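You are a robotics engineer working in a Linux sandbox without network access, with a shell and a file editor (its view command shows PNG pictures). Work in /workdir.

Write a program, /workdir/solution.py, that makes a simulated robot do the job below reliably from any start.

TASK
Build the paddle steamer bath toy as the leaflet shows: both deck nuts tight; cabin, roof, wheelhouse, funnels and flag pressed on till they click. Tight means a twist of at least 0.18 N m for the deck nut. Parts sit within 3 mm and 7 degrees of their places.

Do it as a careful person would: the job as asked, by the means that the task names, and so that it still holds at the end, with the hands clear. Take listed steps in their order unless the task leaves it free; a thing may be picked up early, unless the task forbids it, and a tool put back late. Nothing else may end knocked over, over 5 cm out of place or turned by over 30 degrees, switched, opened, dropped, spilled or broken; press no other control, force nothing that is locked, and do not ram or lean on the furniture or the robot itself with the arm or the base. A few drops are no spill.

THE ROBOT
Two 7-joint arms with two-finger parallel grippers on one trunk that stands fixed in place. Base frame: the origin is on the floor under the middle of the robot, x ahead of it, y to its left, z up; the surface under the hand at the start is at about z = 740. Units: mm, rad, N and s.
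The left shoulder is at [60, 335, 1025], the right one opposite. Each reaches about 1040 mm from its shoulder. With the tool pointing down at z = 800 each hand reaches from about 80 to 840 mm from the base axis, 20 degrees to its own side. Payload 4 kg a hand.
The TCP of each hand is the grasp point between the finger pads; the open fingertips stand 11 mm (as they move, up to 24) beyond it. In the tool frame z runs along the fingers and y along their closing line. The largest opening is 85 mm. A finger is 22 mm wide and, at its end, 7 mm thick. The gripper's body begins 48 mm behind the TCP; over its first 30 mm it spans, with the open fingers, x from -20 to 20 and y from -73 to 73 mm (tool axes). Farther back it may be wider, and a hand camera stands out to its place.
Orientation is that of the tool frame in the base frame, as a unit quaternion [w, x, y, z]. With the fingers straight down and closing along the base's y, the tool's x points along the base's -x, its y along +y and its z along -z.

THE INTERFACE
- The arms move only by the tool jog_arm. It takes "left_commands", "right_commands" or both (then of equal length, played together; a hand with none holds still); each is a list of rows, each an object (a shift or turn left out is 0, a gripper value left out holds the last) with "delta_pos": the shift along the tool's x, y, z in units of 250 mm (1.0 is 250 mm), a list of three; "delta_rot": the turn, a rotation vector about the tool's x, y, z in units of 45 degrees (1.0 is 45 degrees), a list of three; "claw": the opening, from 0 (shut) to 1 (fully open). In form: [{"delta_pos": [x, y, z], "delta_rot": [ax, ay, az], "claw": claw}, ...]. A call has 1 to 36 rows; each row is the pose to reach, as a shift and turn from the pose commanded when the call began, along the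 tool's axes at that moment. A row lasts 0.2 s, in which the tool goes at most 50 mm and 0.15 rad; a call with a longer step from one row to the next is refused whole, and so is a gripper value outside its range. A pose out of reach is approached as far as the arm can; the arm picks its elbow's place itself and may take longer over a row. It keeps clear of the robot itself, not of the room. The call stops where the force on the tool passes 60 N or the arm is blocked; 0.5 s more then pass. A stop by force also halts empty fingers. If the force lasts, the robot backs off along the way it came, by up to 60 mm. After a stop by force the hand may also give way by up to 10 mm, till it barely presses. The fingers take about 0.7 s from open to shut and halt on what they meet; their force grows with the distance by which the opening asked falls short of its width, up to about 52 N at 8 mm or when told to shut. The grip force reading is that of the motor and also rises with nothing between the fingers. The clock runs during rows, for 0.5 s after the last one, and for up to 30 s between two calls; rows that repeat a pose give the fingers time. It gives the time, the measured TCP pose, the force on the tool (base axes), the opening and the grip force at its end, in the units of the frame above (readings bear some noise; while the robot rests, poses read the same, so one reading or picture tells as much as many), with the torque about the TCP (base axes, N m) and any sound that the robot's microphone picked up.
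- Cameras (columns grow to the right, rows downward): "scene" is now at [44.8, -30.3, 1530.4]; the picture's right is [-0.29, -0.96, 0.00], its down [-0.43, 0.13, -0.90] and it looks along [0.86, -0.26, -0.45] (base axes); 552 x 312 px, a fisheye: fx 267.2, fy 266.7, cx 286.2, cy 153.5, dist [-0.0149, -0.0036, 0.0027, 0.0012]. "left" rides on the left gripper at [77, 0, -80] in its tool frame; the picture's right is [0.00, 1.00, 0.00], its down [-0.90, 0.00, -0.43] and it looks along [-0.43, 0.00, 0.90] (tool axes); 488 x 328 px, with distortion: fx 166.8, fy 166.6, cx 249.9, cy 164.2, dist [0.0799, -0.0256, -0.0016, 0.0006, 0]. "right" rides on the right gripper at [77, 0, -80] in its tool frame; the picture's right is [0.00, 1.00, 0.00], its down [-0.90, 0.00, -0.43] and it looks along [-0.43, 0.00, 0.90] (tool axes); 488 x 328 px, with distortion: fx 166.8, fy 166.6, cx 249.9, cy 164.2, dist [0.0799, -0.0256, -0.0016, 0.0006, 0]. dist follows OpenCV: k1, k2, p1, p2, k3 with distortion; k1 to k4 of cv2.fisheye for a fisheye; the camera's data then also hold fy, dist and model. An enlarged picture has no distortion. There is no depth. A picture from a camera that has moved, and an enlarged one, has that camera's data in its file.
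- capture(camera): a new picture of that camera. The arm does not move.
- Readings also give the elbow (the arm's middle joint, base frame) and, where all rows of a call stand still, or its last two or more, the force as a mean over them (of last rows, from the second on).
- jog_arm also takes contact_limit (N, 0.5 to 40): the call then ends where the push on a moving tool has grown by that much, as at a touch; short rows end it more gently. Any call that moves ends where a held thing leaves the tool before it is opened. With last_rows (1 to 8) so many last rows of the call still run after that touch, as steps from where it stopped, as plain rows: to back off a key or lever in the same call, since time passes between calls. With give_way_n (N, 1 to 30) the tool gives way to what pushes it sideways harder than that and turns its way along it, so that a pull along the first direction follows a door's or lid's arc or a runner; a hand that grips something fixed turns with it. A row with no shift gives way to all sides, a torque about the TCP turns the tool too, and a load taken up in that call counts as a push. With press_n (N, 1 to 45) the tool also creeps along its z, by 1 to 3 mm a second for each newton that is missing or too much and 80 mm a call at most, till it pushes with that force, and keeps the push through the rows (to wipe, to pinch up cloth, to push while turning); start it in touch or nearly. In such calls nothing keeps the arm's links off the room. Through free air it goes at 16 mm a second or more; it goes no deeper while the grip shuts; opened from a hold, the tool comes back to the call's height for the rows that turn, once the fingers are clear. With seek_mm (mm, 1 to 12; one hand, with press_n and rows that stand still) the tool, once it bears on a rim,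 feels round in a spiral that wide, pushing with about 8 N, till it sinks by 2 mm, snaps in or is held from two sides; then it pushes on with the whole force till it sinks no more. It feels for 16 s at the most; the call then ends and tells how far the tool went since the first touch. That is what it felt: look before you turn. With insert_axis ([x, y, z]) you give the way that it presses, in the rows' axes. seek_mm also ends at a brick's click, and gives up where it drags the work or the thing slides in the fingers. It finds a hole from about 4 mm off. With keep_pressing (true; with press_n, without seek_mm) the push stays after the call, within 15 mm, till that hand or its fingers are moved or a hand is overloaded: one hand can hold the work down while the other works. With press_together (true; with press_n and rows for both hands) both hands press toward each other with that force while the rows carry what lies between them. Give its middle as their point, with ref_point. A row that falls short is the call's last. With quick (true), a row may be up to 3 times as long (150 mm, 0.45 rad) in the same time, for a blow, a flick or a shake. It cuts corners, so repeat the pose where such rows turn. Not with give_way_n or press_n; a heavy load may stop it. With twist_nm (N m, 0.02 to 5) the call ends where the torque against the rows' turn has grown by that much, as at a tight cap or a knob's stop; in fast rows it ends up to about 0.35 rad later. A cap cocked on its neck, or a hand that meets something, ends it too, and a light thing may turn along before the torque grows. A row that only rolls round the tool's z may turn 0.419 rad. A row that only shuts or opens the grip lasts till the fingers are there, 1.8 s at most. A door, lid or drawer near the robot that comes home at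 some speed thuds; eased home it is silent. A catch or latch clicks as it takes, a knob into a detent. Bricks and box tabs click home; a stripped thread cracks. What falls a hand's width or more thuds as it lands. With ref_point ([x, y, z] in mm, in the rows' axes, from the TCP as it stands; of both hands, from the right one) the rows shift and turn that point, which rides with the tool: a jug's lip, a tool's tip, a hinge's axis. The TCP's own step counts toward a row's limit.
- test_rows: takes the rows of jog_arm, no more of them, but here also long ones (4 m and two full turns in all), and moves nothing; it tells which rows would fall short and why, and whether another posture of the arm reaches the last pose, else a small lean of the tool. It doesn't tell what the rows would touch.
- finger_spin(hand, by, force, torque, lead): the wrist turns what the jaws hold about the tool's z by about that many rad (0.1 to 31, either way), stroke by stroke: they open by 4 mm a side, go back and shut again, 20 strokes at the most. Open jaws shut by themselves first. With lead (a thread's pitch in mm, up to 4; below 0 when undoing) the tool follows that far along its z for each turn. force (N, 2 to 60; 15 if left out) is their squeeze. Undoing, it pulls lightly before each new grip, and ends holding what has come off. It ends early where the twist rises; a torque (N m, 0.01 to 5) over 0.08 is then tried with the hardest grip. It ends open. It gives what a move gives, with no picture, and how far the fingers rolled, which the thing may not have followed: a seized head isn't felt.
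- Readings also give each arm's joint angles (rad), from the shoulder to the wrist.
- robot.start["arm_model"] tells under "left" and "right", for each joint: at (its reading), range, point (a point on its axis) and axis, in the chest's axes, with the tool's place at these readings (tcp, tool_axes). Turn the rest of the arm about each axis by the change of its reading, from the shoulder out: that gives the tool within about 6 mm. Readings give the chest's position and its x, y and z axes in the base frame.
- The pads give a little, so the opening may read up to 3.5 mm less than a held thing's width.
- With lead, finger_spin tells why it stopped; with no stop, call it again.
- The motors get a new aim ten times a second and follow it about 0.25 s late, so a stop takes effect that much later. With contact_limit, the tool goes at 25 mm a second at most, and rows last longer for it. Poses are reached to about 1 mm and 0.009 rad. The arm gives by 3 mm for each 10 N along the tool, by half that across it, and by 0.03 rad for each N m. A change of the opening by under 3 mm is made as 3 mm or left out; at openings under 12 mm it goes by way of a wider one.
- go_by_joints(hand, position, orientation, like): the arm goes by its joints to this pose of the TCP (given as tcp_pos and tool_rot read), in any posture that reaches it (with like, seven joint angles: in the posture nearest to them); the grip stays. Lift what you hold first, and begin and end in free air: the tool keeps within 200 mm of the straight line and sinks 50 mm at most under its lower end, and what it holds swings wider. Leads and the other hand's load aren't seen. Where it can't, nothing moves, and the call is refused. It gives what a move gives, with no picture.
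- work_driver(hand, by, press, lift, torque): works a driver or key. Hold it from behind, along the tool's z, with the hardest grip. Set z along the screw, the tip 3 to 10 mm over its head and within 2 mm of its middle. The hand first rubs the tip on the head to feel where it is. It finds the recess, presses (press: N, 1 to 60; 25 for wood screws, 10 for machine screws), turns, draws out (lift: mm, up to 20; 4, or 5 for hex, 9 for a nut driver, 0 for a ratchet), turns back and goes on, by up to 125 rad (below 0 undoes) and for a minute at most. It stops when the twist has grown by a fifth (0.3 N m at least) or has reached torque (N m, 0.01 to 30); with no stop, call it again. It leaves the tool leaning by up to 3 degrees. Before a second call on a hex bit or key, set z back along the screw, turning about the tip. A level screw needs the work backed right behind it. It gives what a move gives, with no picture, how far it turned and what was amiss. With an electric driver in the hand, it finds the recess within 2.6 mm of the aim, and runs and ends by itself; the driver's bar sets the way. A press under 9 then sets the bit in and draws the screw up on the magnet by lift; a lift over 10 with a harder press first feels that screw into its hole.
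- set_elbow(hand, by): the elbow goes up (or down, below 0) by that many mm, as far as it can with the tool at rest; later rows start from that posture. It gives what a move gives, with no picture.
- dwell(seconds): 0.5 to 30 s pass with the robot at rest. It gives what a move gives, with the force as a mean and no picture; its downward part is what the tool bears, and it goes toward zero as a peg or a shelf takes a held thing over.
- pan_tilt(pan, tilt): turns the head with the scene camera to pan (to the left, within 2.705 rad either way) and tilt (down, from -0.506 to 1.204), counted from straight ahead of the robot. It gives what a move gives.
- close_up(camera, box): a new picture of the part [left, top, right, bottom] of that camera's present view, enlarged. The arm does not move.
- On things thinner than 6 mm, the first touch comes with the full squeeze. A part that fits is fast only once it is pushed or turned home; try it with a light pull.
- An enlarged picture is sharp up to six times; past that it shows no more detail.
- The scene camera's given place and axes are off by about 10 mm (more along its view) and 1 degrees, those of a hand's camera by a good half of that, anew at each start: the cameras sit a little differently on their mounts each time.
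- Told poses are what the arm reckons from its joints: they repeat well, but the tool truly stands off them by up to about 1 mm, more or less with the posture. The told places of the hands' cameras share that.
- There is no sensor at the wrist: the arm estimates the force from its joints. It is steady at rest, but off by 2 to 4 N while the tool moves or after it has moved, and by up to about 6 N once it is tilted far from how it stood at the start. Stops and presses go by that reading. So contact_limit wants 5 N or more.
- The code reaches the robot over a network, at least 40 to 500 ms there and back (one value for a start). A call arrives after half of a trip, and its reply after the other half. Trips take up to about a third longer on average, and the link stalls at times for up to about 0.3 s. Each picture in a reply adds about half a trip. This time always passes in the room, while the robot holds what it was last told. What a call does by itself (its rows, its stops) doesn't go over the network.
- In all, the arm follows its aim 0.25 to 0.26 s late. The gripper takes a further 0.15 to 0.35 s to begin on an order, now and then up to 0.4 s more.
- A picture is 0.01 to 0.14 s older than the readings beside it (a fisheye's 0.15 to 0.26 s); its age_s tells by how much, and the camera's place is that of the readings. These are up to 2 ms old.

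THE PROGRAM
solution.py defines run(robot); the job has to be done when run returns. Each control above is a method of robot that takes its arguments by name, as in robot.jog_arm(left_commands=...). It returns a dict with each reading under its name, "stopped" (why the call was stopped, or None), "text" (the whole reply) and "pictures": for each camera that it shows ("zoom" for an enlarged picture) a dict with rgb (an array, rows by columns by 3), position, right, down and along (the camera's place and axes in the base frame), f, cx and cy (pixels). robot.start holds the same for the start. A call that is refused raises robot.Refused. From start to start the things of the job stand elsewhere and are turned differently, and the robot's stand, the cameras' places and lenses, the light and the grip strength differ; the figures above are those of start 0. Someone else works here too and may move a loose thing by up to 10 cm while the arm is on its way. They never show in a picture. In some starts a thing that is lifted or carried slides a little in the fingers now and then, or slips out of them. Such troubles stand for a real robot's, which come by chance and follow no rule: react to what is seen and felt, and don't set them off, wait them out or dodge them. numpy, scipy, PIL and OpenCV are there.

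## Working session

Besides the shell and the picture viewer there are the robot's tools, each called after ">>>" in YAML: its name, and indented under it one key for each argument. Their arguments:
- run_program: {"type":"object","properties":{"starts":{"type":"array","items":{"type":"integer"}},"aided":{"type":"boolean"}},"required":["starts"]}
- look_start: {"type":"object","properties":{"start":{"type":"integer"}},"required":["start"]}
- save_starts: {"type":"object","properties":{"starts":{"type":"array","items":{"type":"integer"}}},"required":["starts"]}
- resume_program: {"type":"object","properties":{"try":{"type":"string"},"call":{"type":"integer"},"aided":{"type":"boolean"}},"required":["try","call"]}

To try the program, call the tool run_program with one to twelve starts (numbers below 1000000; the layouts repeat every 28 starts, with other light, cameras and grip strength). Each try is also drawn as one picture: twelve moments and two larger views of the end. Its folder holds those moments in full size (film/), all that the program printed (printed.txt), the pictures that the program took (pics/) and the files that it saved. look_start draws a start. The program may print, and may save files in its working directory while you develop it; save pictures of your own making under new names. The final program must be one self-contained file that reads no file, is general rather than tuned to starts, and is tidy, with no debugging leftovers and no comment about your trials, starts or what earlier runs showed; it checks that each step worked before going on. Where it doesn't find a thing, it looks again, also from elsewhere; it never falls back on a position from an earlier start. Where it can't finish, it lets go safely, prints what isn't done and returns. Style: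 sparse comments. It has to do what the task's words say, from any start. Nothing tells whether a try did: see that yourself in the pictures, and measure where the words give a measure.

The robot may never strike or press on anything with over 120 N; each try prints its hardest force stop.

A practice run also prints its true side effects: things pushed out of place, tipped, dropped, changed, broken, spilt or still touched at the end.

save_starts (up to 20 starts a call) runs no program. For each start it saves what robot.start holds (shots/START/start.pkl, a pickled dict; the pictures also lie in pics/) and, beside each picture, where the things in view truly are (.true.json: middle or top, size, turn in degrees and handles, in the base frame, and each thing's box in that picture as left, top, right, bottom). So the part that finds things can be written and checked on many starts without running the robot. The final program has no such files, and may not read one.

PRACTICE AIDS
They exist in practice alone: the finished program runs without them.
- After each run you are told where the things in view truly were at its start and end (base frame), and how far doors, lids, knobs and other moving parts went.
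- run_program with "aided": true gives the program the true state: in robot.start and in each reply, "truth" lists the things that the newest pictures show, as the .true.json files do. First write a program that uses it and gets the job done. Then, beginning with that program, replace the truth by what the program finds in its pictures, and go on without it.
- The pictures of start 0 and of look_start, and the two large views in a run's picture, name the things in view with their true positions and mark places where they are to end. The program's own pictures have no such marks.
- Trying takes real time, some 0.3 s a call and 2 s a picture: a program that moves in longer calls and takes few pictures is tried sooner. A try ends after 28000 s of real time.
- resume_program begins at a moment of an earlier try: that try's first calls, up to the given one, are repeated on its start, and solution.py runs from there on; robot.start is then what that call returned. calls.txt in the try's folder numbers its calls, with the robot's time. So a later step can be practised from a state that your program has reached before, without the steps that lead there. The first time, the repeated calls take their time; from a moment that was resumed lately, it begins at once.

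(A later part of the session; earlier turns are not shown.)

```bash
cd /workdir && cat src/d_robot.py src/e_plan.py
```

```text
# ---------------------------------------------------------------- the robot

HAND_CAMERA = shift(77, 0, -80) @ ry(-25.6) @ rz(90)
UPPER_ARM, FOREARM, HAND = 420.8, 314.4, 309.5
JOINT_LIMITS = np.array([3.054, 2.199, 3.054, 2.53, 3.054, 2.042, 3.054])
WIDE_OPEN = 85


class Setback(Exception):
    """Something didn't work out. Looking again and retrying may help."""


class Link:
    """The robot and its latest readings."""

    def __init__(self, robot):
        self.robot, self.state, self.heard = robot, dict(robot.start), ""

    def __call__(self, control, **arguments):
        try:
            reply = getattr(self.robot, control)(**arguments)
        except self.robot.Refused as refusal:
            raise Setback(f"{control} was refused: {refusal}") from refusal
        self.state.update(reply)
        self.heard += reply["text"]
        return reply


class Camera:
    def __init__(self, link, name):
        self.link, self.name, self.lens = link, name, link.state["pictures"][name]
        self.mount, self.gains = np.eye(4), np.ones(3)

    def picture(self, middle, half):
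        size = np.array(self.lens["rgb"].shape[1::-1])
        middle = np.clip(middle, half + 0.5, size - half - 0.5)
        return self.link("close_up", camera=self.name, box=np.r_[middle - half, middle + half].tolist())["pictures"]["zoom"]

    def view(self, picture):
        return View(picture, self.mount, self.gains)

    def balance(self, view, points, tint):
        """Sets the colour gains from points that mostly have that tint."""
        colours = sample(view.rgb, view.project(points)[None])[0][view.shows(points)]
        if len(colours) > 20:
            seen = np.median(colours / (colours.mean(1, keepdims=True) + 1e-3), 0)
            self.gains = self.gains * tint / np.clip(seen, 0.8, 1.25)


def spins(axis, angles):
    i, j = (axis + 1) % 3, (axis + 2) % 3
    matrices = np.zeros((*angles.shape, 3, 3))
    matrices[..., axis, axis] = 1
    matrices[..., i, i] = matrices[..., j, j] = np.cos(angles)
    matrices[..., j, i], matrices[..., i, j] = np.sin(angles), -np.sin(angles)
    return matrices


class Arm:
    def __init__(self, link, name):
        self.link, self.name, self.side = link, name, 1 if name == "left" else -1
        self.shoulder = np.array([60, 330 * self.side, 1025])
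        self.parking = shift(250, 520 * self.side, 1000) @ rz(30 * self.side) @ rx(180)
        self.camera = Camera(link, name)
        self.part = self.hold = None

    def read(self, name):
        return np.array(self.link.state[f"{self.name}_{name}"], float)

    @property
    def tool(self):
        return twist(np.r_[self.read("tcp_pos"), Rotation.from_quat(np.roll(self.read("tool_rot"), -1)).as_rotvec()])

    @property
    def opening(self):
        return float(self.read("opening"))

    def postures(self, tools):
        """For each tool pose: how awkward it is (inf when out of reach), and the best joint angles."""
        wrist = tools[:, :3, 3] - HAND * tools[:, :3, 2] - self.shoulder
        span = np.clip(norm(wrist, axis=1, keepdims=True), 200, 734)
        ahead = unit(wrist)
        up = unit([0, 0, 1] - ahead * ahead[:, 2:])
        along = (UPPER_ARM ** 2 - FOREARM ** 2 + span ** 2) / (2 * span)
        swivel = np.radians(np.arange(-20, 71, 15))[:, None, None]
        elbow = ahead * along + np.sqrt(UPPER_ARM ** 2 - along ** 2) * (
            up * np.cos(swivel) + np.cross(up, ahead) * self.side * np.sin(swivel))
        q1, q2 = np.arctan2(elbow[..., 1], elbow[..., 0]), np.arccos(elbow[..., 2] / UPPER_ARM)
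        frame = spins(2, q1) @ spins(1, q2)
        forearm = ((ahead * span - elbow)[..., None, :] @ frame)[..., 0, :]
        q3, q4 = np.arctan2(forearm[..., 1], forearm[..., 0]), np.arccos(forearm[..., 2] / FOREARM)
        rest = np.swapaxes(frame @ spins(2, q3) @ spins(1, q4), -1, -2) @ (tools[:, :3, :3] * [-1, -1, 1])
        q5, q6 = np.arctan2(rest[..., 1, 2], rest[..., 0, 2]), np.arccos(np.clip(rest[..., 2, 2], -1, 1))
        q7 = np.arctan2(rest[..., 2, 1], -rest[..., 2, 0])
        joints = np.stack([-self.side * q1, q2, self.side * q3, q4, self.side * q5, q6, self.side * q7], -1)
        room = JOINT_LIMITS - np.abs(joints)
        cost = (0.7 * (swivel[..., 0] - 0.2) ** 2 + 5 * np.sum(np.maximum(0.6 - room, 0) ** 2, -1) + 0.1 * q5 ** 2
                + 1.5 * ramp(q4, 0.6, 0.2) ** 2 + 1.5 * ramp(q6, 0.5, 0.1))
        cost[(room.min(-1) < 0.12) | (q4 < 0.2)] = np.inf
        return cost.min(0), joints[cost.argmin(0), np.arange(len(tools))]

    def within_reach(self, tool):
        wrist = tool[:3, 3] - HAND * tool[:3, 2] - self.shoulder
        excess = max(0, norm(wrist[:2]) - np.sqrt(max(731.7 ** 2 - wrist[2] ** 2, 0)))
        return shift(*-excess * unit(wrist[:2])) @ tool

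    def drawn_back(self, tool):
        """The same attitude, high up and at an easy distance."""
        wrist = tool[:3, 3] - HAND * tool[:3, 2] - self.shoulder
        return shift(*unit(wrist[:2]) * min(0, 430 - norm(wrist[:2])), 1020 - tool[2, 3]) @ tool

    def _chart(self, tool):
        """Place, lean and spin. The spin jumps only where the last joint can't pass."""
        swing = unit(np.cross([0, 0, -1], tool[:3, 2])) * np.radians(180 - lean(tool))
        facing = heading(tool[:3, 3] - HAND * tool[:3, 2] - self.shoulder)
        spin = heading(twist(np.r_[0, 0, 0, -swing])[:3, :3] @ tool[:3, 0])
        return np.r_[tool[:3, 3], swing, facing + wrap(spin - facing)]

    def path(self, *stops, pace=45.0):
        """Rows through the stops, easing into and out of each."""
        poses = []
        for start, end in zip(stops, stops[1:]):
            a, b = self._chart(start), self._chart(end)
            if turn_between(start, end) < 12 and norm(b[:3] - a[:3]) < 120:
                b[6] = a[6] + wrap(b[6] - a[6])
            count = int(1.6 * max(norm(b[:3] - a[:3]) / pace, (norm(b[3:6] - a[3:6]) + np.radians(abs(b[6] - a[6]))) / 0.148)) + 1
            for share in (1 - np.cos(np.arange(1, count + 1) * np.pi / count)) / 2:
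                c = a + (b - a) * share
                poses.append(twist(c) @ rz(c[6]) @ rx(180))
        return poses

    def _rows(self, origin, poses, opening=None):
        claw = {} if opening is None else {"claw": float(np.clip(opening / WIDE_OPEN, 0, 1))}
        changes = [untwist(inv(origin) @ pose) for pose in poses]
        return {f"{self.name}_commands": [
            {"delta_pos": (c[:3] / 250).tolist(), "delta_rot": (c[3:] * 4 / np.pi).tolist(), **claw} for c in changes]}

    def can_follow(self, poses):
        poses = poses[::-(1 + len(poses) // 36)][::-1]
        return "fall short" not in self.link("test_rows", **self._rows(self.tool, poses))["text"]

    def jog(self, poses, opening=None, **options):
        """Moves through the poses and tells why it stopped early, if it did."""
        origin = self.tool
        for i in range(0, len(poses), 36):
            stopped = self.link("jog_arm", **self._rows(origin, poses[i:i + 36], opening), **options)["stopped"]
            if stopped:
                return stopped
            origin = poses[i:i + 36][-1]
        return None

    def glide(self, *stops, opening=None, pace=45.0):
        stopped = self.jog(self.path(self.tool, *stops, pace=pace) + [stops[-1]] * 2, opening)
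        if stopped:
            raise Setback(f"the {self.name} arm was stopped: {stopped}")

    def rise(self, by, opening=None):
        self.glide(shift(z=by) @ self.tool, opening=opening, pace=20)

    def feel(self, way, force):
        """Moves along way till it meets that much force, and tells how far it got."""
        start, count = self.tool, int(min(norm(way) / 2.5, 33)) + 1
        self.jog([shift(*np.multiply(way, min(i, count) / count)) @ start for i in range(1, count + 2)], contact_limit=force)
        return (self.tool - start)[:3, 3] @ unit(np.array(way, float))

    def grip(self, opening):
        self.jog([self.tool] * 2, opening)

    def swing_to(self, tool):
        self.link("go_by_joints", hand=self.name, position=tool[:3, 3].tolist(), like=self.postures(tool[None])[1][0].tolist(),
                  orientation=np.roll(Rotation.from_matrix(tool[:3, :3]).as_quat(), 1).tolist())

    def look(self, points, margin=8.0):
        """A view that frames the points."""
        lens = self.camera.lens
        local = apply(inv(self.tool @ HAND_CAMERA @ self.camera.mount), points)
        local = np.vstack([local + [s * margin, s * margin, 0] for s in (1, -1)])
        flat = np.clip(local[:, :2] / np.maximum(local[:, 2:], 1), [-1.35, -0.95], [1.35, 0.95])
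        matrix = np.array([[lens["f"], 0, lens["cx"]], [0, lens["fy"], lens["cy"]], [0, 0, 1]])
        pixels = cv2.projectPoints(level(flat, 1), np.zeros(3), np.zeros(3), matrix, np.array(lens["dist"], float))[0][:, 0]
        size = np.array(lens["rgb"].shape[1::-1])
        half = size / 2 * np.clip(np.max(np.ptp(pixels, axis=0) / size), 1 / 6, 0.99)
        view = self.camera.view(self.camera.picture((pixels.min(0) + pixels.max(0)) / 2, half))
        view.tool = view.told @ inv(HAND_CAMERA)
        view.blockers = [(gripper(int(np.clip(self.opening, 0, WIDE_OPEN))), view.tool)]
        return view


# ---------------------------------------------------------------- what lies where, and how to move it

HOVER = 50


class Part:
    def __init__(self, kind):
        self.kind, self.pose, self.failed_grasps = kind, None, []

    @property
    def centre(self):
        return apply(self.pose, self.kind.model.centre)

    @property
    def corners(self):
        return apply(self.pose, self.kind.model.corners)


class Bench:
    def __init__(self):
        self.top, self.area = 740.0, np.array([480.0, 1080, -680, 680])
        self.leaflet, self.boat = Part(LEAFLET), Part(HULL)
        self.trays = [Part(GREEN_TRAY), Part(GREY_TRAY)]
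        self.loose = [Part(step.kind) for step in sorted(STEPS, key=lambda step: -step.kind.model.radius)]
        self.built = [(HULL, np.eye(4))]

    def floor(self, point):
        inside = any(within(apply(inv(t.pose), point), (-143, 143, -118, 118)) for t in self.trays if t.pose is not None)
        return self.top + TRAY_FLOOR * inside

    def things(self, *without):
        return [(p.kind.obstacle, p.pose) for p in [self.leaflet, self.boat, *self.trays, *self.loose]
                if p.pose is not None and p not in without]

    def cloud(self, *without):
        return np.vstack([apply(pose, model.cloud) for model, pose in self.things(*without)] + [np.zeros((1, 3))])

    def attach(self, part, place):
        self.loose.remove(part)
        self.built.append((part.kind, place))
        # Parts with play say nothing about where the boat is.
        solids = [(None if kind in (AXLE, BALLAST) else colour, apply(at, p)) for kind, at in self.built for colour, p in kind.model.solids]
        marks = [(colour, apply(at, p)) for kind, at in self.built for colour, p in kind.model.marks]
        self.boat.kind = Kind("boat", Model(solids, marks, 3, np.concatenate([kind.model.rounding for kind, _ in self.built])))

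    def place_of(self, kind):
        return next(place for built, place in self.built if built is kind)

    def berths(self, left, right):
        """Places for the hull where both arms can work on it, each with its cost."""
        footprint = np.vstack([HULL.model.cloud[::12], box(1, 59, -69, 69, 0, 1), box(149, 180, -12, 12, 0, 1)])
        scenery = KDTree(self.cloud(self.boat, *self.loose)[:, :2])
        parts = KDTree(self.cloud(self.boat, self.leaflet, *self.trays)[:, :2])
        middle = self.area[2:].mean()
        berths = []
        for x, y, yaw in itertools.product(range(65, 190, 15), range(-130, 131, 10), range(-150, -74, 15)):
            pose = shift(self.area[0] + x, middle + y, self.boat.pose[2, 3]) @ rz(yaw)
            outline = apply(pose, footprint)[:, :2]
            spots = apply(pose, [(x, 0, 0) for x in (*STUDS, -111, 15)])
            far_left, far_right = (norm((spots - arm.shoulder)[:, :2], axis=1) for arm in (left, right))
            if outline[:, 0].min() < self.area[0] - 5 or np.minimum(far_left, far_right).max() > 690:
                continue
            gaps = scenery.query(outline, distance_upper_bound=60)[0].min(), parts.query(outline, distance_upper_bound=60)[0].min()
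            if min(gaps) > 10:
                berths.append((pose, ramp(far_right, 640, 780) @ [1, 2, 1, 2] + ramp(far_left[3], 640, 780) + ((yaw + 120) / 45) ** 2
                               + ramp(gaps[0], 25, 10) + 3 * ramp(gaps[1], 55, 10) + 1.5 * ramp(spots[:, 0].min() - self.area[0], 100, 40)))
        return sorted(berths, key=lambda berth: berth[1])[:60]

    def free_spots(self, part, arms):
        """A few roomy places to put a part down for a new grasp, each with its cost."""
        places = grid(np.arange(self.area[0] + 60, 760, 10), range(-450, 451, 10), [0])
        cloud = self.cloud(part)
        room = KDTree(cloud[:, :2]).query(places[:, :2])[0] - part.kind.model.radius
        elbow_room = KDTree(cloud[cloud[:, 2] > self.top + 25, :2]).query(places[:, :2])[0]
        cost = np.where(room > 5, 2 * ramp(room, 30, 5) + 1.5 * ramp(elbow_room, 130, 30) + ramp(places[:, 0] - self.area[0], 120, 60), np.inf)
        far = [norm((places - arm.shoulder)[:, :2], axis=1) for arm in arms]
        spots = []
        for reach in (np.maximum(*far), far[1], far[1], far[0]):
            best = np.argmin(cost + 3 * ramp(reach, 600, 850))
            if np.isfinite(cost[best]):
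                spots.append((shift(*places[best, :2], self.floor(places[best])), cost[best]))
                cost[norm(places - places[best], axis=1) < 70] = np.inf
        return spots


Move = collections.namedtuple("Move", "cost arm grasp target opening release")


class Planner:
    """Chooses the arm, the grasp and the target for moving one part."""

    def __init__(self, bench, arms, part):
        self.bench, self.arms, self.part, self.kind = bench, arms, part, part.kind
        self.cloud = bench.cloud(part)
        self.tools, self.widths, self.costs, self.finals = map(np.array, zip(*self.kind.grasps))
        self.rooms = {}

    def effort(self, arm, tools, widths, floor):
        """Cost of tool poses as far as the arm and the surface go."""
        cost = np.full(len(tools), np.inf)
        fine = np.zeros(len(tools), bool)
        for width in set(widths):
            corners = gripper(width + 6).corners
            heights = tools[widths == width, 2, :3] @ corners.T - np.where(corners[:, 2] < -30, 6, 0.1)
            fine[widths == width] = heights.min(1) + (tools[:, 2, 3] - floor)[widths == width] > 0
        fine &= (tools[:, 2, 2] < 0.05) & (np.abs(tools[:, 2, 1]) < 0.5)
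        if fine.any():
            tools, again = np.unique(tools[fine].round(4) + 0.0, axis=0, return_inverse=True)
            strain = np.maximum(arm.postures(tools)[0], arm.postures(shift(z=HOVER) @ tools)[0])
            slant = 1.2 * np.arccos(-tools[:, 2, 2]) + 1.5 * np.maximum(-tools[:, 2, 0], 0) + 4 * np.abs(tools[:, 2, 1])
            cost[fine] = (strain + slant)[again.ravel()]
        return cost

    def room(self, tool, width):
        """Cost of having things close by the fingers, and the opening that suits."""
        key = (width, *tool.round(3).ravel())
        if key not in self.rooms:
            shut = gripper(width + 1).clearance(tool, self.cloud, 5)
            free, opening = 0, width
            for gap in (7, 4.5, 2.5):
                if shut > 0.5 and free < min(gap, 4):
                    wider = min(width + 2 * gap, WIDE_OPEN)
                    free, opening = max((free, opening), (gripper(wider).clearance(tool, self.cloud, min(gap, 5)), wider))
            self.rooms[key] = (4 * ramp(free, 5, 0.5) ** 2 if free > 0.5 else np.inf), opening
        return self.rooms[key]

    @functools.cache
    def encloses(self, index):
        return gripper(self.widths[index] + 4).clearance(self.tools[index], self.kind.model.cloud, 1) > 0.6

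    def options(self, source, targets, final):
        """Rows of (least cost, arm, grasp, target, turn), cheapest first."""
        poses, extras = map(np.array, zip(*targets))
        floors = np.array([self.bench.floor(apply(pose, self.kind.model.centre)) for pose in [*poses, source]])
        rows = [np.zeros((0, 5))]
        for a, arm in enumerate(self.arms):
            picks = source @ self.tools
            cost = self.effort(arm, picks, self.widths, floors[-1]) + np.where(self.finals | (not final), self.costs, np.inf)
            for known, extra in [(arm.tool, -0.4)] + [(tool, 3) for tool in self.part.failed_grasps]:
                cost += extra * ((np.sum(picks[:, :3, :3] * known[:3, :3], (1, 2)) > 2.97) & (norm((picks - known)[:, :2, 3], axis=1) < 15))
            usable = [g for g in np.argsort(cost) if np.isfinite(cost[g]) and self.encloses(g)]
            g, t, k = (i.ravel() for i in np.meshgrid(np.array(usable[:150], int), range(len(poses)), range(len(self.kind.turns))))
            total = cost[g] + extras[t] + self.effort(arm, poses[t] @ self.kind.turns[k] @ self.tools[g], self.widths[g], floors[t])
            rows.append(np.c_[total, np.full(len(g), a), g, t, k][np.isfinite(total)])
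        rows = np.vstack(rows)
        return rows[np.argsort(rows[:, 0])]

    def best(self, source, targets, final=True, onward=lambda index: 0, limit=np.inf):
        move = None
        for least, *indices in self.options(source, targets, final):
            if least >= limit:
                break
            a, g, t, k = map(int, indices)
            grasp, target = self.kind.grasps[g], targets[t][0] @ self.kind.turns[k]
            tight, opening = self.room(source @ grasp.tool, grasp.width)
            if least + tight < limit and least + tight + onward(t) < limit:
                cramped, release = self.room(target @ grasp.tool, grasp.width)
                if least + tight + cramped + onward(t) < limit:
                    limit = least + tight + cramped + onward(t)
                    move = Move(limit, self.arms[a], grasp, target, opening, release)
        return move

    def towards(self, targets):
        """The next move on the way to one of the targets, and whether it gets there."""
        direct = self.best(self.part.pose, targets)
        if direct and direct.cost < 7:
            return direct, True
        stages = [(spot @ rest, 3 + cost) for spot, cost in self.bench.free_spots(self.part, self.arms)
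                  for rest in self.kind.resting_poses(45) if self.kind.steady(rest)]

        @functools.cache
        def onward(index):
            move = self.best(stages[index][0], targets)
            return move.cost if move else 20 + lean(stages[index][0] @ inv(targets[0][0])) / 10

        staged = self.best(self.part.pose, stages, False, onward, direct.cost if direct else np.inf)
        if not (staged or direct):
            raise Setback(f"there is no clear grasp on the {self.kind.name}")
        return staged or direct, not staged
```

```bash
cd /workdir && cat src/f_work.py src/g_build.py src/z_dev.py
```

```text
# ---------------------------------------------------------------- looking and carrying

GOOD_FIT = 0.4
TABLE_TINT, PAPER_TINT = (1.0, 1.04, 0.96), (1.02, 1.0, 0.98)


class Worker:
    def __init__(self, robot):
        self.link = Link(robot)
        self.arms = [Arm(self.link, "left"), Arm(self.link, "right")]
        self.head = Camera(self.link, "scene")
        self.bench = Bench()

    def get_ready(self):
        bench = self.bench
        self.link("pan_tilt", pan=0.0, tilt=0.83)
        for arm in self.arms:
            arm.swing_to(arm.parking)
        picture = self.panorama()
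        self.head.balance(self.head.view(picture), grid(range(540, 860, 10), range(-560, 561, 10), [bench.top]), TABLE_TINT)
        if not self.spot(self.head.view(picture), bench.leaflet):
            raise Setback("the leaflet is not in sight")
        self.head.balance(self.head.view(picture), self.paper(), PAPER_TINT)
        view = self.head.view(picture)
        if not self.spot(view, bench.boat):
            raise Setback("the hull is not in sight")
        seen = bench.boat.centre
        for arm in self.arms[::-1]:
            self.calibrate(arm)
        self.calibrate_head(view, seen)
        self.find_table(self.head.view(picture))
        self.take_stock(self.head.view(picture))

    def calibrate_head(self, view, seen):
        """Corrects the head's camera so that it sees the hull where the hands do."""
        boat = self.bench.boat
        turn = np.cross(*unit(view.local(np.array([boat.centre, seen]))))
        guess = view.pose @ twist(np.r_[0, 0, 0, turn]) @ inv(view.pose) @ boat.pose
        fit = Fit(HULL.model, guess, [view], (10, 10, 25, 1, 1, 1.5), 10, pivot=view.pose)
        self.head.mount = inv(view.told) @ boat.pose @ inv(fit.pose) @ view.pose
        note("head", self.head.mount, self.head.gains, fit.score)  # DEV

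    def panorama(self):
        lens = self.head.lens
        return stitch([self.head.picture(np.array([lens["cx"] + aside, lens["cy"]]), np.array([60, 60])) for aside in (0, -108, 108)], 1150)

    def paper(self):
        return apply(self.bench.leaflet.pose @ ry(30), grid([0], range(-180, 181, 12), range(20, 101, 10)))

    def calibrate(self, arm):
        """Finds how the hand's camera sits on its mount by viewing the hull from three sides."""
        bench, boat = self.bench, self.bench.boat
        facing = shift(*boat.centre) @ rz(heading(boat.centre - arm.shoulder))
        sights = []
        for spin in (80, 0, -80):
            self.travel(arm, facing @ shift(-95 + abs(spin) / 2, 0, 130) @ ry(-18) @ rz(spin * arm.side) @ rx(180))
            if not sights:
                table = grid(boat.centre[0] + np.arange(-150, 150, 8), boat.centre[1] + np.arange(-150, 150, 8), [bench.top])
                arm.camera.balance(arm.look(table), table[HULL.model.distance(apply(inv(boat.pose), table)) > 50], TABLE_TINT)
            view = arm.look(boat.corners, 20 if sights else 45)
            if self.spot(view, boat, 150):
                fit = Fit(HULL.model, boat.pose, [view], (10, 10, 25, 2, 2, 2), 14, pivot=view.pose)
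                sights.append((view.told, inv(view.pose) @ fit.pose))
        corners = box(-140, 140, -45, 45, 0, 60)

        def misfit(v):
            hull = apply(shift(*v[6:9]) @ rz(v[9]), corners)
            errors = [apply(told @ twist(v) @ seen, corners) - hull for told, seen in sights]
            return np.r_[np.ravel(errors) / 2, v[:6] / [8, 8, 15, 0.02, 0.02, 0.02], v[8] - bench.top]

        v = least_squares(misfit, np.r_[np.zeros(6), boat.pose[:3, 3], heading(boat.pose[:3, 0])], x_scale="jac").x
        arm.camera.mount, boat.pose = twist(v), shift(*v[6:9]) @ rz(v[9])
        note("mount", arm.name, arm.camera.mount, boat.pose, "rms", 2 * np.sqrt(np.mean(misfit(v)[:-7] ** 2)), arm.camera.gains)  # DEV

    def spot(self, view, part, radius=None):
        """Looks for a part in a view, all over the table or within radius of where it was."""
        bench = self.bench
        region = np.repeat(part.centre[:2], 2) + [-radius, radius] * 2 if radius else bench.area
        fit = search(view, part.kind, region, bench.floor if part in bench.loose else lambda _: bench.top, bench.things(part),
                     [] if part.pose is None else [part.pose])
        note("spot", part.kind.name, *([fit.score, fit.share, fit.pose] if fit else []))  # DEV
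        if fit and fit.score * ramp(fit.share, 0, 0.6) > (GOOD_FIT if part in bench.loose else 0.2):
            part.pose = fit.pose if part.pose is None else part.kind.nearest(fit.pose, part.pose)
            return True
        return False

    def find_table(self, view):
        """Finds the wooden edging at the front and the sides."""
        bench = self.bench
        for side, across, along in ((0, range(620, 420, -2), range(-400, 401, 40)),
                                    (2, range(-400, -780, -2), range(540, 1200, 20)), (3, range(400, 780, 2), range(540, 1200, 20))):
            strip = grid(across, along, [bench.top])[:, [1, 0, 2] if side else [0, 1, 2]]
            wood = np.median(sample(view.colour("cream"), view.project(strip).reshape(len(across), -1, 2)), 1) > 0.5
            if wood.any():
                bench.area[side] = across[np.argmax(wood)]

    def take_stock(self, view):
        bench = self.bench
        for part in bench.loose:
            part.pose = None
        for part in [bench.leaflet, *bench.trays, *bench.loose]:
            self.spot(view, part)

    def inspect(self, arm, part):
        """Measures a part and what lies around it from close by."""
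        bench = self.bench
        view = arm.look(part.corners, 45)
        for other in [*bench.trays, *bench.loose]:
            if other is not part and other.pose is not None and view.shows(apply(other.pose, other.kind.model.points)).mean() > 0.08:
                fit = Fit(other.kind.model, other.pose, [view], (3, 3, 0.3, 0.1, 0.1, 2), 5, bench.things(other))
                if fit.score > 0.5 and (fit.share > 0.4 or other in bench.trays):
                    other.pose = fit.pose
        if not self.spot(view, part, 40):
            view = arm.look(part.corners, 170)
            if not self.spot(view, part, 160):
                part.pose = None
                raise Setback(f"the {part.kind.name} is not where it was")
        self.refine(part, [view])
        return view

    def refine(self, part, views):
        """Fits a part both as lying flat and as leaning on something, and keeps what fits clearly better."""
        model, others = part.kind.model, self.bench.things(part)
        flat = Fit(model, part.kind.settled(part.pose, self.bench.floor(part.centre)), views, (4, 4, 0.8, 0.2, 0.2, 5), 3, others)
        leaning = Fit(model, part.pose, views, (4, 4, 2, 8, 8, 5), 3, others)
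        fit = leaning if leaning.score > flat.score + 0.1 else flat
        part.pose = fit.pose
        note("refine", part.kind.name, flat.score, flat.pose, leaning.score, leaning.pose)  # DEV
        return fit.score

    def in_the_clear(self, arm, tool, cloud):
        bodies = [(gripper(int(np.clip(arm.opening, 0, WIDE_OPEN))), tool)]
        if arm.part:
            bodies.append((arm.part.kind.model, tool @ arm.hold))
        return all(apply(pose, model.corners)[:, 2].min() > self.bench.top + 45 and model.clearance(pose, cloud, 15) >= 15
                   for model, pose in bodies)

    def route(self, arm, start, goal):
        """Stops that lead over everything on the table."""
        cloud = self.bench.cloud(arm.part)
        cloud = cloud[cloud[:, 2] > self.bench.top + 28]
        for height in min(start[2, 3], goal[2, 3]) + np.arange(0, 260, 20):
            stops = [arm.within_reach(shift(z=max(0, height - end[2, 3])) @ end) for end in (start, goal)]
            if all(self.in_the_clear(arm, pose, cloud) for pose in arm.path(*stops, pace=25)):
                break
        return [*stops, goal]

    def travel(self, arm, goal):
        for other in self.arms:
            if other is not arm and goal is not arm.parking:
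                self.park(other)
        if norm((goal - arm.tool)[:3, 3]) < 15 and turn_between(goal, arm.tool) < 12:
            return arm.glide(goal)
        stops = self.route(arm, arm.tool, goal)
        if not arm.can_follow(arm.path(arm.tool, *stops)):
            arm.glide(*self.route(arm, arm.tool, arm.drawn_back(arm.tool)))
            arm.swing_to(arm.drawn_back(goal))
            stops = self.route(arm, arm.tool, goal)
        arm.glide(*stops, pace=35 if arm.part else 45)
        if norm((goal - arm.tool)[:3, 3]) > 8 or turn_between(goal, arm.tool) > 4:
            raise Setback(f"the {arm.name} arm fell short")

    def park(self, arm):
        if norm((arm.tool - arm.parking)[:3, 3]) > 30:
            self.travel(arm, arm.parking)

    def pick(self, part, targets):
        """Lifts a part with a grasp that suits one of the targets, or a stop on the way. Returns the move and which it is."""
        view = None
        for _ in range(5):
            move, final = Planner(self.bench, self.arms, part).towards(targets)
            arm, hover = move.arm, shift(z=HOVER) @ part.pose @ move.grasp.tool
            note("plan", part.kind.name, arm.name, final, move.cost, move.opening, move.release, arm._chart(hover), arm._chart(move.target @ move.grasp.tool))  # DEV
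            if view and norm((hover - arm.tool)[:3, 3]) < 15 and turn_between(hover, arm.tool) < 12:
                break
            self.travel(arm, hover)
            view = self.inspect(arm, part)
        drift = arm.tool @ inv(view.tool)
        arm.glide(drift @ shift(z=-15) @ hover, opening=move.opening)
        arm.feel([0, 0, 15 - HOVER], 7)
        close = arm.look(part.corners)
        self.refine(part, [view, close])
        note("off", inv(close.tool) @ part.pose @ move.grasp.tool)  # DEV
        arm.grip(0)
        if abs(arm.opening - move.grasp.width) > 4 or arm.opening < 2:
            raise Setback(f"the fingers missed the {part.kind.name}")
        slip = untwist(inv(close.tool) @ part.pose @ move.grasp.tool)
        arm.part, arm.hold = part, twist(slip * [1, 0, 1, 0, 1, 0]) @ inv(move.grasp.tool)
        arm.rise(HOVER)
        return move, final

    def weigh_up(self, arm, views):
        """Measures how the part sits in the fingers."""
        tool, model = views[0].tool, arm.part.kind.model
        fit = Fit(model, tool @ arm.hold, views, (1, 1, 0.5, 0.3, 0.5, 0.3), 3, self.bench.things(arm.part), tool @ shift(z=15))
        fit = fit.improved([shift(4), shift(-4), shift(z=4), shift(z=-4), ry(8), ry(-8)], 0.7)
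        note("hold", fit.score, fit.share, fit.change)  # DEV
        arm.hold, arm.part.pose = inv(tool) @ fit.pose, fit.pose

    def let_go(self, arm, opening):
        arm.part.pose = arm.tool @ arm.hold
        arm.grip(opening)
        arm.part = arm.hold = None
        arm.rise(HOVER)
        arm.grip(WIDE_OPEN)

    def put_down(self, move):
        arm, part = move.arm, move.arm.part
        self.travel(arm, shift(z=HOVER) @ move.target @ move.grasp.tool)
        self.weigh_up(arm, [arm.look(apply(arm.tool @ arm.hold, part.kind.model.corners))])
        arm.glide(shift(z=10) @ move.target @ inv(arm.hold), pace=20)
        arm.feel([0, 0, -12], 6)
        self.let_go(arm, move.release)
        self.inspect(arm, part)


# ---------------------------------------------------------------- building

class Builder(Worker):
    def berth_hull(self):
        move, _ = self.pick(self.bench.boat, self.bench.berths(*self.arms))
        self.put_down(move)

    def sight_boat(self, arm, slack=4.0):
        bench, boat = self.bench, self.bench.boat
        if arm.part:
            arm.part.pose = arm.tool @ arm.hold
        view = arm.look(boat.corners)
        fit = Fit(boat.kind.model, boat.pose, [view], (slack, slack, 1.5, 0.3, 0.3, slack / 2), 5, bench.things(boat))
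        fit = fit.improved([shift(*offset) for offset in ring(7, 0, sides=6)] + [rz(4), rz(-4)], 0.6)
        note("sight", fit.score, fit.share, fit.change, fit.pose)  # DEV
        boat.pose = fit.pose
        return view

    def place_now(self, step, views):
        """Measures the boat, then the part that takes the new one, and returns the new one's place."""
        bench = self.bench
        others = bench.things(bench.boat)
        fit = Fit(bench.boat.kind.model, bench.boat.pose, views, (0.5, 0.5, 0.4, 0.1, 0.1, 0.2), 2, others)
        note("boat", fit.score, fit.share, fit.change)  # DEV
        bench.boat.pose = fit.pose
        others += [(kind.model, fit.pose @ place) for kind, place in bench.built if kind is not step.host]
        host = fit.pose @ bench.place_of(step.host)
        tilt = 1.5 if step.host is MAST else 0.05
        fit = Fit(step.host.model, host, views, (0.3, 0.3, 0.1, tilt, tilt, 0.3), 3 if step.host is MAST else 1.5, others, host)
        note("host", fit.score, fit.share, fit.change)  # DEV
        return fit.pose @ inv(bench.place_of(step.host)) @ step.place

    def line_up(self, arm, step, turn):
        part, gap = arm.part, 3
        for _ in range(5):
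            part.pose = arm.tool @ arm.hold
            boat = apply(self.bench.boat.pose, self.bench.boat.kind.model.points)
            near = boat[norm(boat[:, :2] - part.centre[:2], axis=1) < 75]
            views = [arm.look(np.vstack([part.corners, part.corners - [0, 0, 12]])), arm.look(near)]
            self.weigh_up(arm, views[:1])
            goal = part.kind.matched(self.place_now(step, views) @ turn, part.pose)
            goal = shift(z=step.entry + gap) @ goal
            error = apply(goal, part.kind.model.corners) - part.corners
            note("error", error.mean(0), np.abs(error).max(0))  # DEV
            if norm(error.mean(0)[:2]) < 0.25 and abs(error.mean(0)[2]) < 2:
                break
            tool = goal @ inv(part.pose) @ arm.tool
            arm.glide(shift(z=12) @ tool, tool, pace=6)
        return step.entry + gap - error.mean(0)[2]

    def press(self, arm):
        self.link.heard = ""
        base = arm.read("wrist_force")[2]
        for _ in range(12):
            arm.jog([shift(z=-1) @ arm.tool] + [shift(z=-2) @ arm.tool] * 2)
            if "click" in self.link.heard or arm.read("wrist_force")[2] > 48:
                break
        return "click" in self.link.heard

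    def install(self, step):
        bench = self.bench
        part = next(p for p in bench.loose if p.kind is step.kind)
        if part.pose is None:
            for arm in self.arms:
                self.park(arm)
            self.take_stock(self.head.view(self.panorama()))
        for _ in range(4):
            seat = bench.boat.pose @ step.place
            move, final = self.pick(part, [(seat @ rz(a), 2 * bool(a) + abs(a) / 180) for a in range(-step.swing, step.swing + 1, 15)])
            if final:
                break
            self.put_down(move)
        arm = move.arm
        aside = shift(*(-100 * bench.boat.pose[:3, 1] if step.kind is DECK else [0]))
        self.travel(arm, aside @ shift(z=step.entry + 30) @ move.target @ inv(arm.hold))
        self.sight_boat(arm)
        if step.kind is DECK:
            arm.glide(inv(aside) @ arm.tool, pace=20)
        depth = self.line_up(arm, step, inv(seat) @ move.target)
        left = depth - arm.feel([0, 0, -depth - 3], 8)
        note("LEFT", step.kind.name, left)  # DEV
        axis = (-arm.tool[2, :3]).tolist()
        if left > step.entry - 1.5 and step.fastening != "screw":
            arm.jog([arm.tool] * 3, press_n=10, seek_mm=3, insert_axis=axis)
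        if step.fastening == "click":
            self.press(arm)
        if step.fastening == "screw":
            for _ in range(6):
                reply = self.link("finger_spin", hand=arm.name, by=9, force=30, torque=0.08, lead=3)
                arm.look(part.corners, 40)
                if reply["stopped"] or "twist" in reply["text"]:
                    break
            arm.grip(0)
            arm.jog([arm.tool] * 4 + [arm.tool @ rz(3 * i) for i in range(1, 31)], press_n=25, twist_nm=0.28)
            note("torque", arm.read("ft_torque"), arm.tool)  # DEV
        part.pose = arm.tool @ arm.hold
        arm.look(part.corners, 20)
        self.let_go(arm, move.release)
        self.sight_boat(arm)
        views = [arm.look(part.corners, 20)]
        seat = self.place_now(step, views)
        fit = Fit(part.kind.model, part.pose, views, (1, 1, 3, 1, 1, 5), 4, bench.things(part))
        note("RESULT", step.kind.name, fit.score, fit.share, inv(seat) @ part.kind.matched(fit.pose, seat))  # DEV
        bench.attach(part, step.place)


def run(robot):
    builder = Builder(robot)
    builder.get_ready()
    builder.berth_hull()
    for step in STEPS:
        for _ in range(3):
            try:
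                builder.install(step)
                break
            except Setback as setback:
                print(setback)
                for arm in builder.arms:
                    if arm.tool[2, 3] < 990:
                        arm.grip(min(arm.opening + 10, WIDE_OPEN))
                        if arm.part:
                            arm.part.pose = None
                        arm.part = None
                        arm.rise(50)
                        arm.grip(WIDE_OPEN)
        else:
            return


import pickle as _pickle, re as _re, traceback as _tb, time as _time, sys as _sys
_LOG = dict(fits=[], n=0, t=0.0, states=[])
_out = open("log.txt", "w"); _print = print
def _log(*a, **k): _print(*a, file=_out, flush=True)
def print(*a): _print(*a); _log("!!", *a)
def _fmt(x):
    if isinstance(x, np.ndarray) and x.shape == (4, 4):
        e = Rotation.from_matrix(x[:3, :3]).as_rotvec(degrees=True) if turn_between(x, np.eye(4)) < 15 else [heading(x[:3, 0]), lean(x), heading(x[:3, 2])]
        return "<%.1f %.1f %.1f %s %.1f %.1f %.1f>" % (*x[:3, 3], "r" if turn_between(x, np.eye(4)) < 15 else "h", *e)
    if isinstance(x, (np.ndarray, list, tuple)): return "[" + " ".join(_fmt(v) for v in x) + "]"
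    if isinstance(x, (float, np.floating)): return "%.2f" % x if abs(x) < 20 else "%.1f" % x
    return str(x)
def note(*a): _log("#%d" % (len(_LOG["fits"]) - 1), *map(_fmt, a))
_call = Link.__call__
def _dev_call(self, control, **a):
    r = _call(self, control, **a); _LOG["calls"] = _LOG.get("calls", 0) + 1
    if control == "close_up":
        r["pictures"]["zoom"]["index"] = _LOG["n"]; _LOG["n"] += 1; return r
    h = a.get("hand") or ("left" if "left_commands" in a else "right")
    text = " | ".join(l for l in r["text"].split("\n") if l.strip() and not _re.match(r"(time|left_|right_|chest|head pan|truth|left joints allow|right joints allow)", l))
    if control == "test_rows":
        if "fall short" in text: _log("   test", text[:400])
        return r
    text = _re.sub(r"stopped in row (\d+) \(\w+ hand\): the force on the tool changed by as much as was asked[^|]*", r"TOUCH", text)
    _log("  c%d" % _LOG["calls"], control[:3], h[0], *[f"{k[:7]}={_fmt(v)}" for k, v in a.items() if "commands" not in k and k not in ("hand", "position", "orientation", "like", "insert_axis")],
          "%.1f %.1f %.1f" % tuple(r[h + "_tcp_pos"]), "F %.0f %.0f %.0f" % tuple(r[h + "_wrist_force"]), "o", r[h + "_opening"], "%.0f" % r[h + "_gripper_force"], text[:520])
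    return r
Link.__call__ = _dev_call
_view = View.__init__
def _dev_view(self, picture, mount=np.eye(4), gains=1.0):
    _view(self, picture, mount, gains); self.src = (picture.get("index"), mount, gains)
View.__init__ = _dev_view
_fit = Fit.__init__
def _dev_fit(self, model, guess, views, slack, reach=6.0, others=(), pivot=None):
    _fit(self, model, guess, views, slack, reach, others, pivot); self.guess = guess
    if _sys._getframe(1).f_code.co_name not in ("search", "<listcomp>", "<genexpr>"): _keep(self, 2)
def _keep(self, depth=1):
    model, views, slack, reach, others, pivot = self.task; guess = self.guess
    _LOG["fits"].append(dict(by=_sys._getframe(depth).f_code.co_name, call=_LOG.get("calls"), model=model.__dict__, guess=guess, slack=slack, reach=reach, pivot=pivot, pose=self.pose, score=self.score, share=self.share,
                             others=[(m.__dict__, p) for m, p in others], views=[(*v.src, [(m.__dict__, p) for m, p in v.blockers]) for v in views]))
Fit.__init__ = _dev_fit
_improved = Fit.improved
def _dev_improved(self, *a):
    f = _improved(self, *a)
    if f is not self and _sys._getframe(1).f_code.co_name not in ("improved", "<genexpr>"): _keep(f, 2)
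    return f
Fit.improved = _dev_improved
_search = search
def search(*a):
    f = _search(*a)
    if f: _keep(f)
    return f
_run = run
def run(robot):
    try: _run(robot)
    except Exception: _log(_tb.format_exc()); raise
    finally:
        _pickle.dump(_LOG, open("log.pkl", "wb")); _log("cpu", round(_time.process_time()))
```

```bash
cd /workdir && cat lib.py ed.py build.py lg.sh vf.py ts.sh t_survey.py; ls runs | tail -30; ls exp; nproc
```

```text
import glob,pickle,json,sys,time,os
os.environ['OPENBLAS_NUM_THREADS']='1'
for _f in sorted(glob.glob('/workdir/src/[a-y]_*.py')): exec(compile(open(_f).read(),_f,'exec'))
np.set_printoptions(precision=2,suppress=True,linewidth=200)
def overlay(v,items,s=2,others=()):
    im=cv2.resize(np.clip(v.rgb,0,255).astype('u1'),None,fx=s,fy=s,interpolation=cv2.INTER_CUBIC)
    for m,pose in items:
        i,o=m.edges_seen(apply(inv(pose),v.pose[:3,3])); w=apply(pose,m.points[i]); w=w[v.shows(w,others)]
        for q in (v.project(w)+.5)*s-.5: cv2.circle(im,tuple(np.round(q*8).astype(int)),6,(255,0,255) if m.solids[0][0]!='red' else (0,255,255),-1,cv2.LINE_AA,3)
    return im
def mosaic(ims,cols,name='/workdir/pics/m.png'):
    h=max(i.shape[0] for i in ims);w=max(i.shape[1] for i in ims);M=np.zeros((h*((len(ims)+cols-1)//cols),w*cols,3),'u1')
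    for k,i in enumerate(ims): M[k//cols*h:k//cols*h+i.shape[0],k%cols*w:k%cols*w+i.shape[1]]=i
    cv2.imwrite(name,M[...,::-1])
def truth(layout):
    seen={}
    for c in ['scene','left','right']:
        for t in json.load(open(f'/workdir/shots/{layout%28}/pics/000_{c}.true.json'))['things']:
            if 'centre' in t: seen[(t['name'],tuple(t['centre']))]=t
    return list(seen.values())
def zooms(run):
    out=[]
    for f in sorted(glob.glob(run+'/pics/*_zoom.json')):
        out.append(f)
    return out
def load(f):
    p=json.load(open(f)); p['rgb']=cv2.imread(f[:-5]+'.png')[...,::-1].copy(); return p
def note(*a): pass
def pano(run):
    if os.path.exists(run+'/survey.pkl'):
        T=pickle.load(open(run+'/survey.pkl','rb'))['tiles']; return stitch([T[1],T[0],T[2]],1150)
    return stitch([load(f) for f in zooms(run)[:3]],1150)
def mk(d):
    m=Model.__new__(Model); m.__dict__=dict(d); m.__dict__.setdefault('cores',m.points); m.__dict__.setdefault('fillets',0*m.points[:,:1]); return m
class Run:
    def __init__(s,run):
        s.run=glob.glob('/workdir/runs/*'+run)[-1] if not os.path.exists(run) else run; s.fits=pickle.load(open(s.run+'/log.pkl','rb'))['fits']; s.z=zooms(s.run)
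    def view(s,src):
        v=View(pano(s.run) if src[0] is None else stitch([load(s.z[i]) for i in src[0]],1150) if isinstance(src[0],list) else load(s.z[src[0]]),src[1],src[2]); v.blockers=[(mk(m),p) for m,p in src[3]]; v.tool=v.told@inv(HAND_CAMERA); return v
    def fit(s,i):
        f=dict(s.fits[i]); f['model']=mk(f['model']); f['others']=[(mk(m),p) for m,p in f['others']]; f['views']=[s.view(x) for x in f['views']]; return f
class R0: start=dict(pictures=dict(left=0,right=0,scene=0),left_tcp_pos=[250,520,1000],right_tcp_pos=[250,-520,1000],left_tool_rot=[0,0,1,0],right_tool_rot=[0,0,1,0],left_opening=85,right_opening=85)
def true_pose(kind,t):
    R=rz(t['yaw'])@(rx(90) if t['tilt']>45 or kind is AXLE else np.eye(4))
    return shift(*t['centre'])@R@shift(*-kind.model.centre)
def true_bench(k):
    w=Builder(R0); b=w.bench; tr=truth(k); last=lambda n:n.split()[-1]
    for t in tr:
        if 'tray' in t['name']: b.trays['grey' in t['name']].pose=shift(*t['centre'][:2],740)@rz(wrap(2*(t['yaw']+90))/2)
        if 'leaflet' in t['name']: b.leaflet.pose=shift(*t['centre'][:2],740)@rz(t['yaw']+90)@shift(-95)
        if 'hull' in t['name']: b.boat.pose=true_pose(HULL,t)
    if b.trays[0].pose is None: t=[t for t in tr if last(t['name'])=='mast'][0]; b.trays[0].pose=shift(*t['centre'][:2],740)@rz(t['yaw']+90)@shift(-40,88)
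    if b.trays[1].pose is None: b.trays[1].pose=shift(682,b.trays[0].pose[1,3]+645,740)
    mid=b.trays[0].pose[1,3]+320; b.area=np.array([504,1080,mid-586,mid+586])
    if b.leaflet.pose is None: b.leaflet.pose=shift(865,mid,740)
    for t in tr:
        p=next((p for p in b.loose if p.pose is None and last(p.kind.name)==last(t['name'])),None)
        if p:
            p.pose=true_pose(p.kind,t); s=p.kind.settled(p.pose,b.floor(p.centre))
            if abs(apply(s,p.kind.model.centre)[2]-t['centre'][2])<1.6 and not(p.kind is RUDDER and t['tilt']<45): p.pose=s
    return w
def sub(p,*pairs):
    import glob
    p=glob.glob('/workdir/src/'+p+'_*.py')[0] if len(p)==1 else p
    s=open(p).read()
    for a,b in zip(pairs[::2],pairs[1::2]):
        if isinstance(a,tuple):
            i=s.index(a[0]); j=s.index(a[1],i+1) if a[1] else len(s); s=s[:i]+b+s[j:]
        else:
            assert a in s,(p,a)
            s=s.replace(a,b)
    open(p,'w').write(s)
import glob,sys,re
dev=len(sys.argv)<2 or sys.argv[1]!='final'
s=''.join(open(f).read() for f in sorted(glob.glob('/workdir/src/[a-y]_*.py')))
if dev:
    for f in sys.argv[1:]: s+='\n'+open(f).read()
    s+=open('/workdir/src/z_dev.py').read()
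else: s=re.sub(r'.*# DEV\n','',s)
open('/workdir/solution.py','w').write(s); compile(s,'solution.py','exec'); print(len(s.split('\n')),'lines')
#!/bin/sh
# lg.sh run from-pattern to-pattern [exclude]
f=$(ls -d /workdir/runs/*$1 | tail -1)/log.txt
awk -v a="$2" -v b="$3" '!on&&$0~a{on=1;print;next} on{print; if($0~b) exit}' $f | grep -Ev "${4:-spot|refine| host | off }" | cut -c1-${W:-420}
from lib import *
r=Run(sys.argv[1]); ims=[]
if len(sys.argv)==2: print(' '.join(f"{i}:{f['by'][:5]}@{f['call']}={f['score']:.2f}" for i,f in enumerate(r.fits) if f['by'] not in('search','<listcomp>')))
for a in sys.argv[2:]:
    if '_' in a: r=Run(a); continue
    f=r.fit(int(a.split(':')[0]))
    for k,v in enumerate(f['views']):
        if ':' in a and str(k) not in a.split(':')[1]: continue
        im=overlay(v,[(f['model'],f['pose'])],float(os.environ.get('S',1.25)),f['others']); cv2.putText(im,f"{a} {f['by']} {f['score']:.2f}",(4,16),0,.5,(255,255,0),1); ims.append(im)
if ims: mosaic(ims,int(os.environ.get('C',3)))
python3 t_survey.py runs/012_start3? runs/011_start3[2347] > /tmp/a.txt 2>&1 &  python3 t_survey.py runs/011_start36 runs/011_start5? ; wait; cat /tmp/a.txt
from lib import *
import lib
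ims=[]
class R: start=dict(pictures=dict(left=0,right=0,scene=0))
for run in sys.argv[1:]:
    pic=pano(run); w=Worker(R); b=w.bench; tr=truth(int(run.split('start')[1])); out=[]
    def nt(*a):
        if a[0]=='spot': out.append(a[1].split()[-1][:5]+(' %.2f'%a[2] if len(a)>2 else ' NONE'))
    w.head.balance(w.head.view(pic), grid(range(540, 860, 10), range(-560, 561, 10), [b.top]), TABLE_TINT)
    w.spot(w.head.view(pic),b.leaflet); w.head.balance(w.head.view(pic),w.paper(),PAPER_TINT); v=w.head.view(pic)
    w.spot(v,b.boat); seen=b.boat.centre; t=[t for t in tr if 'hull' in t['name']][0]
    yaw=heading(b.boat.pose[:3,0]); k=[k for k in t if 'turn' in k or 'yaw' in k][0]; yaw+=wrap(2*(t[k]-yaw))/2
    b.boat.pose=shift(*t['centre'][:2],740)@rz(yaw)@shift(-8); w.calibrate_head(v,seen); v=w.head.view(pic)
    lib.note=nt; t0=time.time(); w.find_table(v); w.take_stock(v); lib.note=lambda *a:0
    print(run,b.area,'%.0fs'%(time.time()-t0),'|'.join(out)); 
    e={p:min([p.centre-t['centre'] for t in tr if p.kind.name.split()[-1]==t['name'].split()[-1]],key=norm,default=None) for p in b.loose if p.pose is not None}
    print('   far:',[(p.kind.name,x.round().tolist()) for p,x in e.items() if x is not None and norm(x)>5],'missing',[p.kind.name for p in b.loose if p.pose is None])
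    im=overlay(v,[(p.kind.model,p.pose) for p in [b.leaflet,b.boat,*b.trays,*b.loose] if p.pose is not None],1); ims.append(im[50:600,150:1600])
mosaic(ims[:3],1)
002_start1
004_start1
005_start1
006_start10
007_start10
008_start10
009_start10
010_start28
010_start29
010_start30
010_start31
011_start32
011_start33
011_start34
011_start35
011_start36
011_start37
011_start56
011_start57
011_start58
011_start59
012_start35
012_start38
013_start35
013_start38
014_start35
014_start36
014_start38
base.py
e1.py
2
```

```bash
cd /workdir && sh lg.sh 014_start35 "plan deck nut" "RESULT" ; grep -n "" runs/014_start35/calls.txt | sed -n '1,3p'; ls runs/014_start35
```

```text
#119 plan deck nut right True 0.08 41 41 [582.0 -145.3 816.3 -0.01 -0.02 -0.00 -45.7] [565.5 -59.5 811.5 -0.00 0.00 0.00 -89.9]
  c131 jog l 251.2 519.4 1004.1 F -0 -0 -0 o 84.8 0 
  c133 jog r 582.1 -145.8 815.2 F -0 -0 -0 o 85.1 0 
#126 plan deck nut right True -0.38 41 41 [581.8 -145.7 816.6 0.00 0.00 0.00 -45.0] [565.5 -59.5 811.5 -0.00 0.00 0.00 -89.9]
  c135 jog r 581.5 -144.4 801.5 F -0 -0 1 o 41.3 0 
  c136 jog r contact=7 581.2 -145.4 766.1 F -0 1 -0 o 41.3 0 
  c138 jog r 581.4 -145.3 766.5 F -0 1 -0 o 26.2 55 
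  c139 jog r 581.3 -144.9 816.6 F -0 1 -1 o 26.2 54 
  c141 jog r 566.3 -60.0 855.1 F 0 1 -0 o 26.2 55 
#129 sight 0.65 0.50 [0.18 -0.79 2.85 0.26 0.15 0.05 0.08] <616.4 28.2 741.7 h -119.8 0.3 -46.6>
#130 hold 0.76 0.75 [0.07 0.23 0.07 -0.04 -0.38 -0.01 -0.13]
#131 boat 0.77 0.46 [-0.13 0.22 0.44 0.06 -0.02 0.06 -0.02]
#132 error [-0.71 0.35 -24.5] [0.74 0.37 24.6]
  c145 jog r 565.1 -58.9 830.9 F -1 0 1 o 26.2 54 
#133 hold 0.73 0.75 [0.07 -0.04 -0.01 -0.04 -0.44 0.00 -0.11]
#134 boat 0.75 0.40 [0.12 -0.01 0.07 -0.01 -0.01 -0.05 -0.00]
#135 error [0.74 -0.72 -0.05] [0.76 0.78 0.14]
  c148 jog r 566.2 -59.5 830.6 F 0 3 -0 o 26.2 55 
#136 hold 0.75 0.75 [0.04 0.01 -0.01 -0.01 -0.25 -0.00 -0.12]
#137 boat 0.74 0.40 [0.15 -0.12 0.03 -0.03 -0.01 -0.02 -0.00]
#138 error [0.02 -0.08 0.03] [0.07 0.19 0.19]
  c151 jog r contact=8 566.5 -60.3 820.5 F -0 0 1 o 26.2 55 TOUCH
#138 LEFT deck nut 6.87
  c152 fin r by=9 force=30 torque=0.08 lead=3 567.7 -60.3 819.2 F -0 2 0 o 40.0 0 fingers rolled: 9.006 | strokes: 4
  c154 fin r by=9 force=30 torque=0.08 lead=3 568.7 -61.3 817.4 F -0 1 1 o 38.7 0 fingers rolled: 9.006 | strokes: 5
  c156 fin r by=9 force=30 torque=0.08 lead=3 569.7 -62.8 816.1 F -0 2 -0 o 38.7 0 fingers rolled: 9.006 | strokes: 5
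  c158 fin r by=9 force=30 torque=0.08 lead=3 569.6 -63.4 815.0 F 0 0 1 o 38.7 0 fingers rolled: 9.006 | strokes: 5
  c160 fin r by=9 force=30 torque=0.08 lead=3 570.3 -63.1 814.4 F -0 1 0 o 38.4 0 fingers rolled: 1.606 | strokes: 3 | stopped: the twist at the wrist rose to the torque asked for
  c162 jog r 570.3 -63.1 814.6 F -0 1 1 o 26.9 55 
  c163 jog r press_n=25 twist_n=0.28 572.0 -62.2 814.4 F -0 -0 0 o 26.9 55 stopped in row 8 (right hand): the torque grew by the amount asked; the commanded pose is now the measured one
#138 torque [0.05 0.03 0.07] <572.0 -62.2 814.4 h -39.5 178.7 -179.8>
  c165 jog r 572.2 -61.8 814.4 F -0 0 0 o 41.6 0 
  c166 jog r 572.7 -61.7 864.4 F 0 1 0 o 41.6 0 
  c167 jog r 572.6 -61.8 864.0 F 0 1 0 o 85.1 0 
#139 sight 0.12 0.87 [1.89 -1.10 -0.54 0.01 0.00 1.23 0.01] <618.3 27.3 741.7 h -118.6 0.3 -54.7>
#140 boat 0.20 0.21 [-0.14 -0.15 0.08 -0.00 0.02 0.00 0.03]
#142 RESULT deck nut 0.78 0.76 <-1.3 1.0 0.5 r -0.9 -0.3 0.0>
1:1 1.2 s pan_tilt
2:2 9.7 s go_by_joints
3:3 18.6 s go_by_joints
calls.txt
film
film.png
log.pkl
log.txt
pics
printed.txt
solution.py
```

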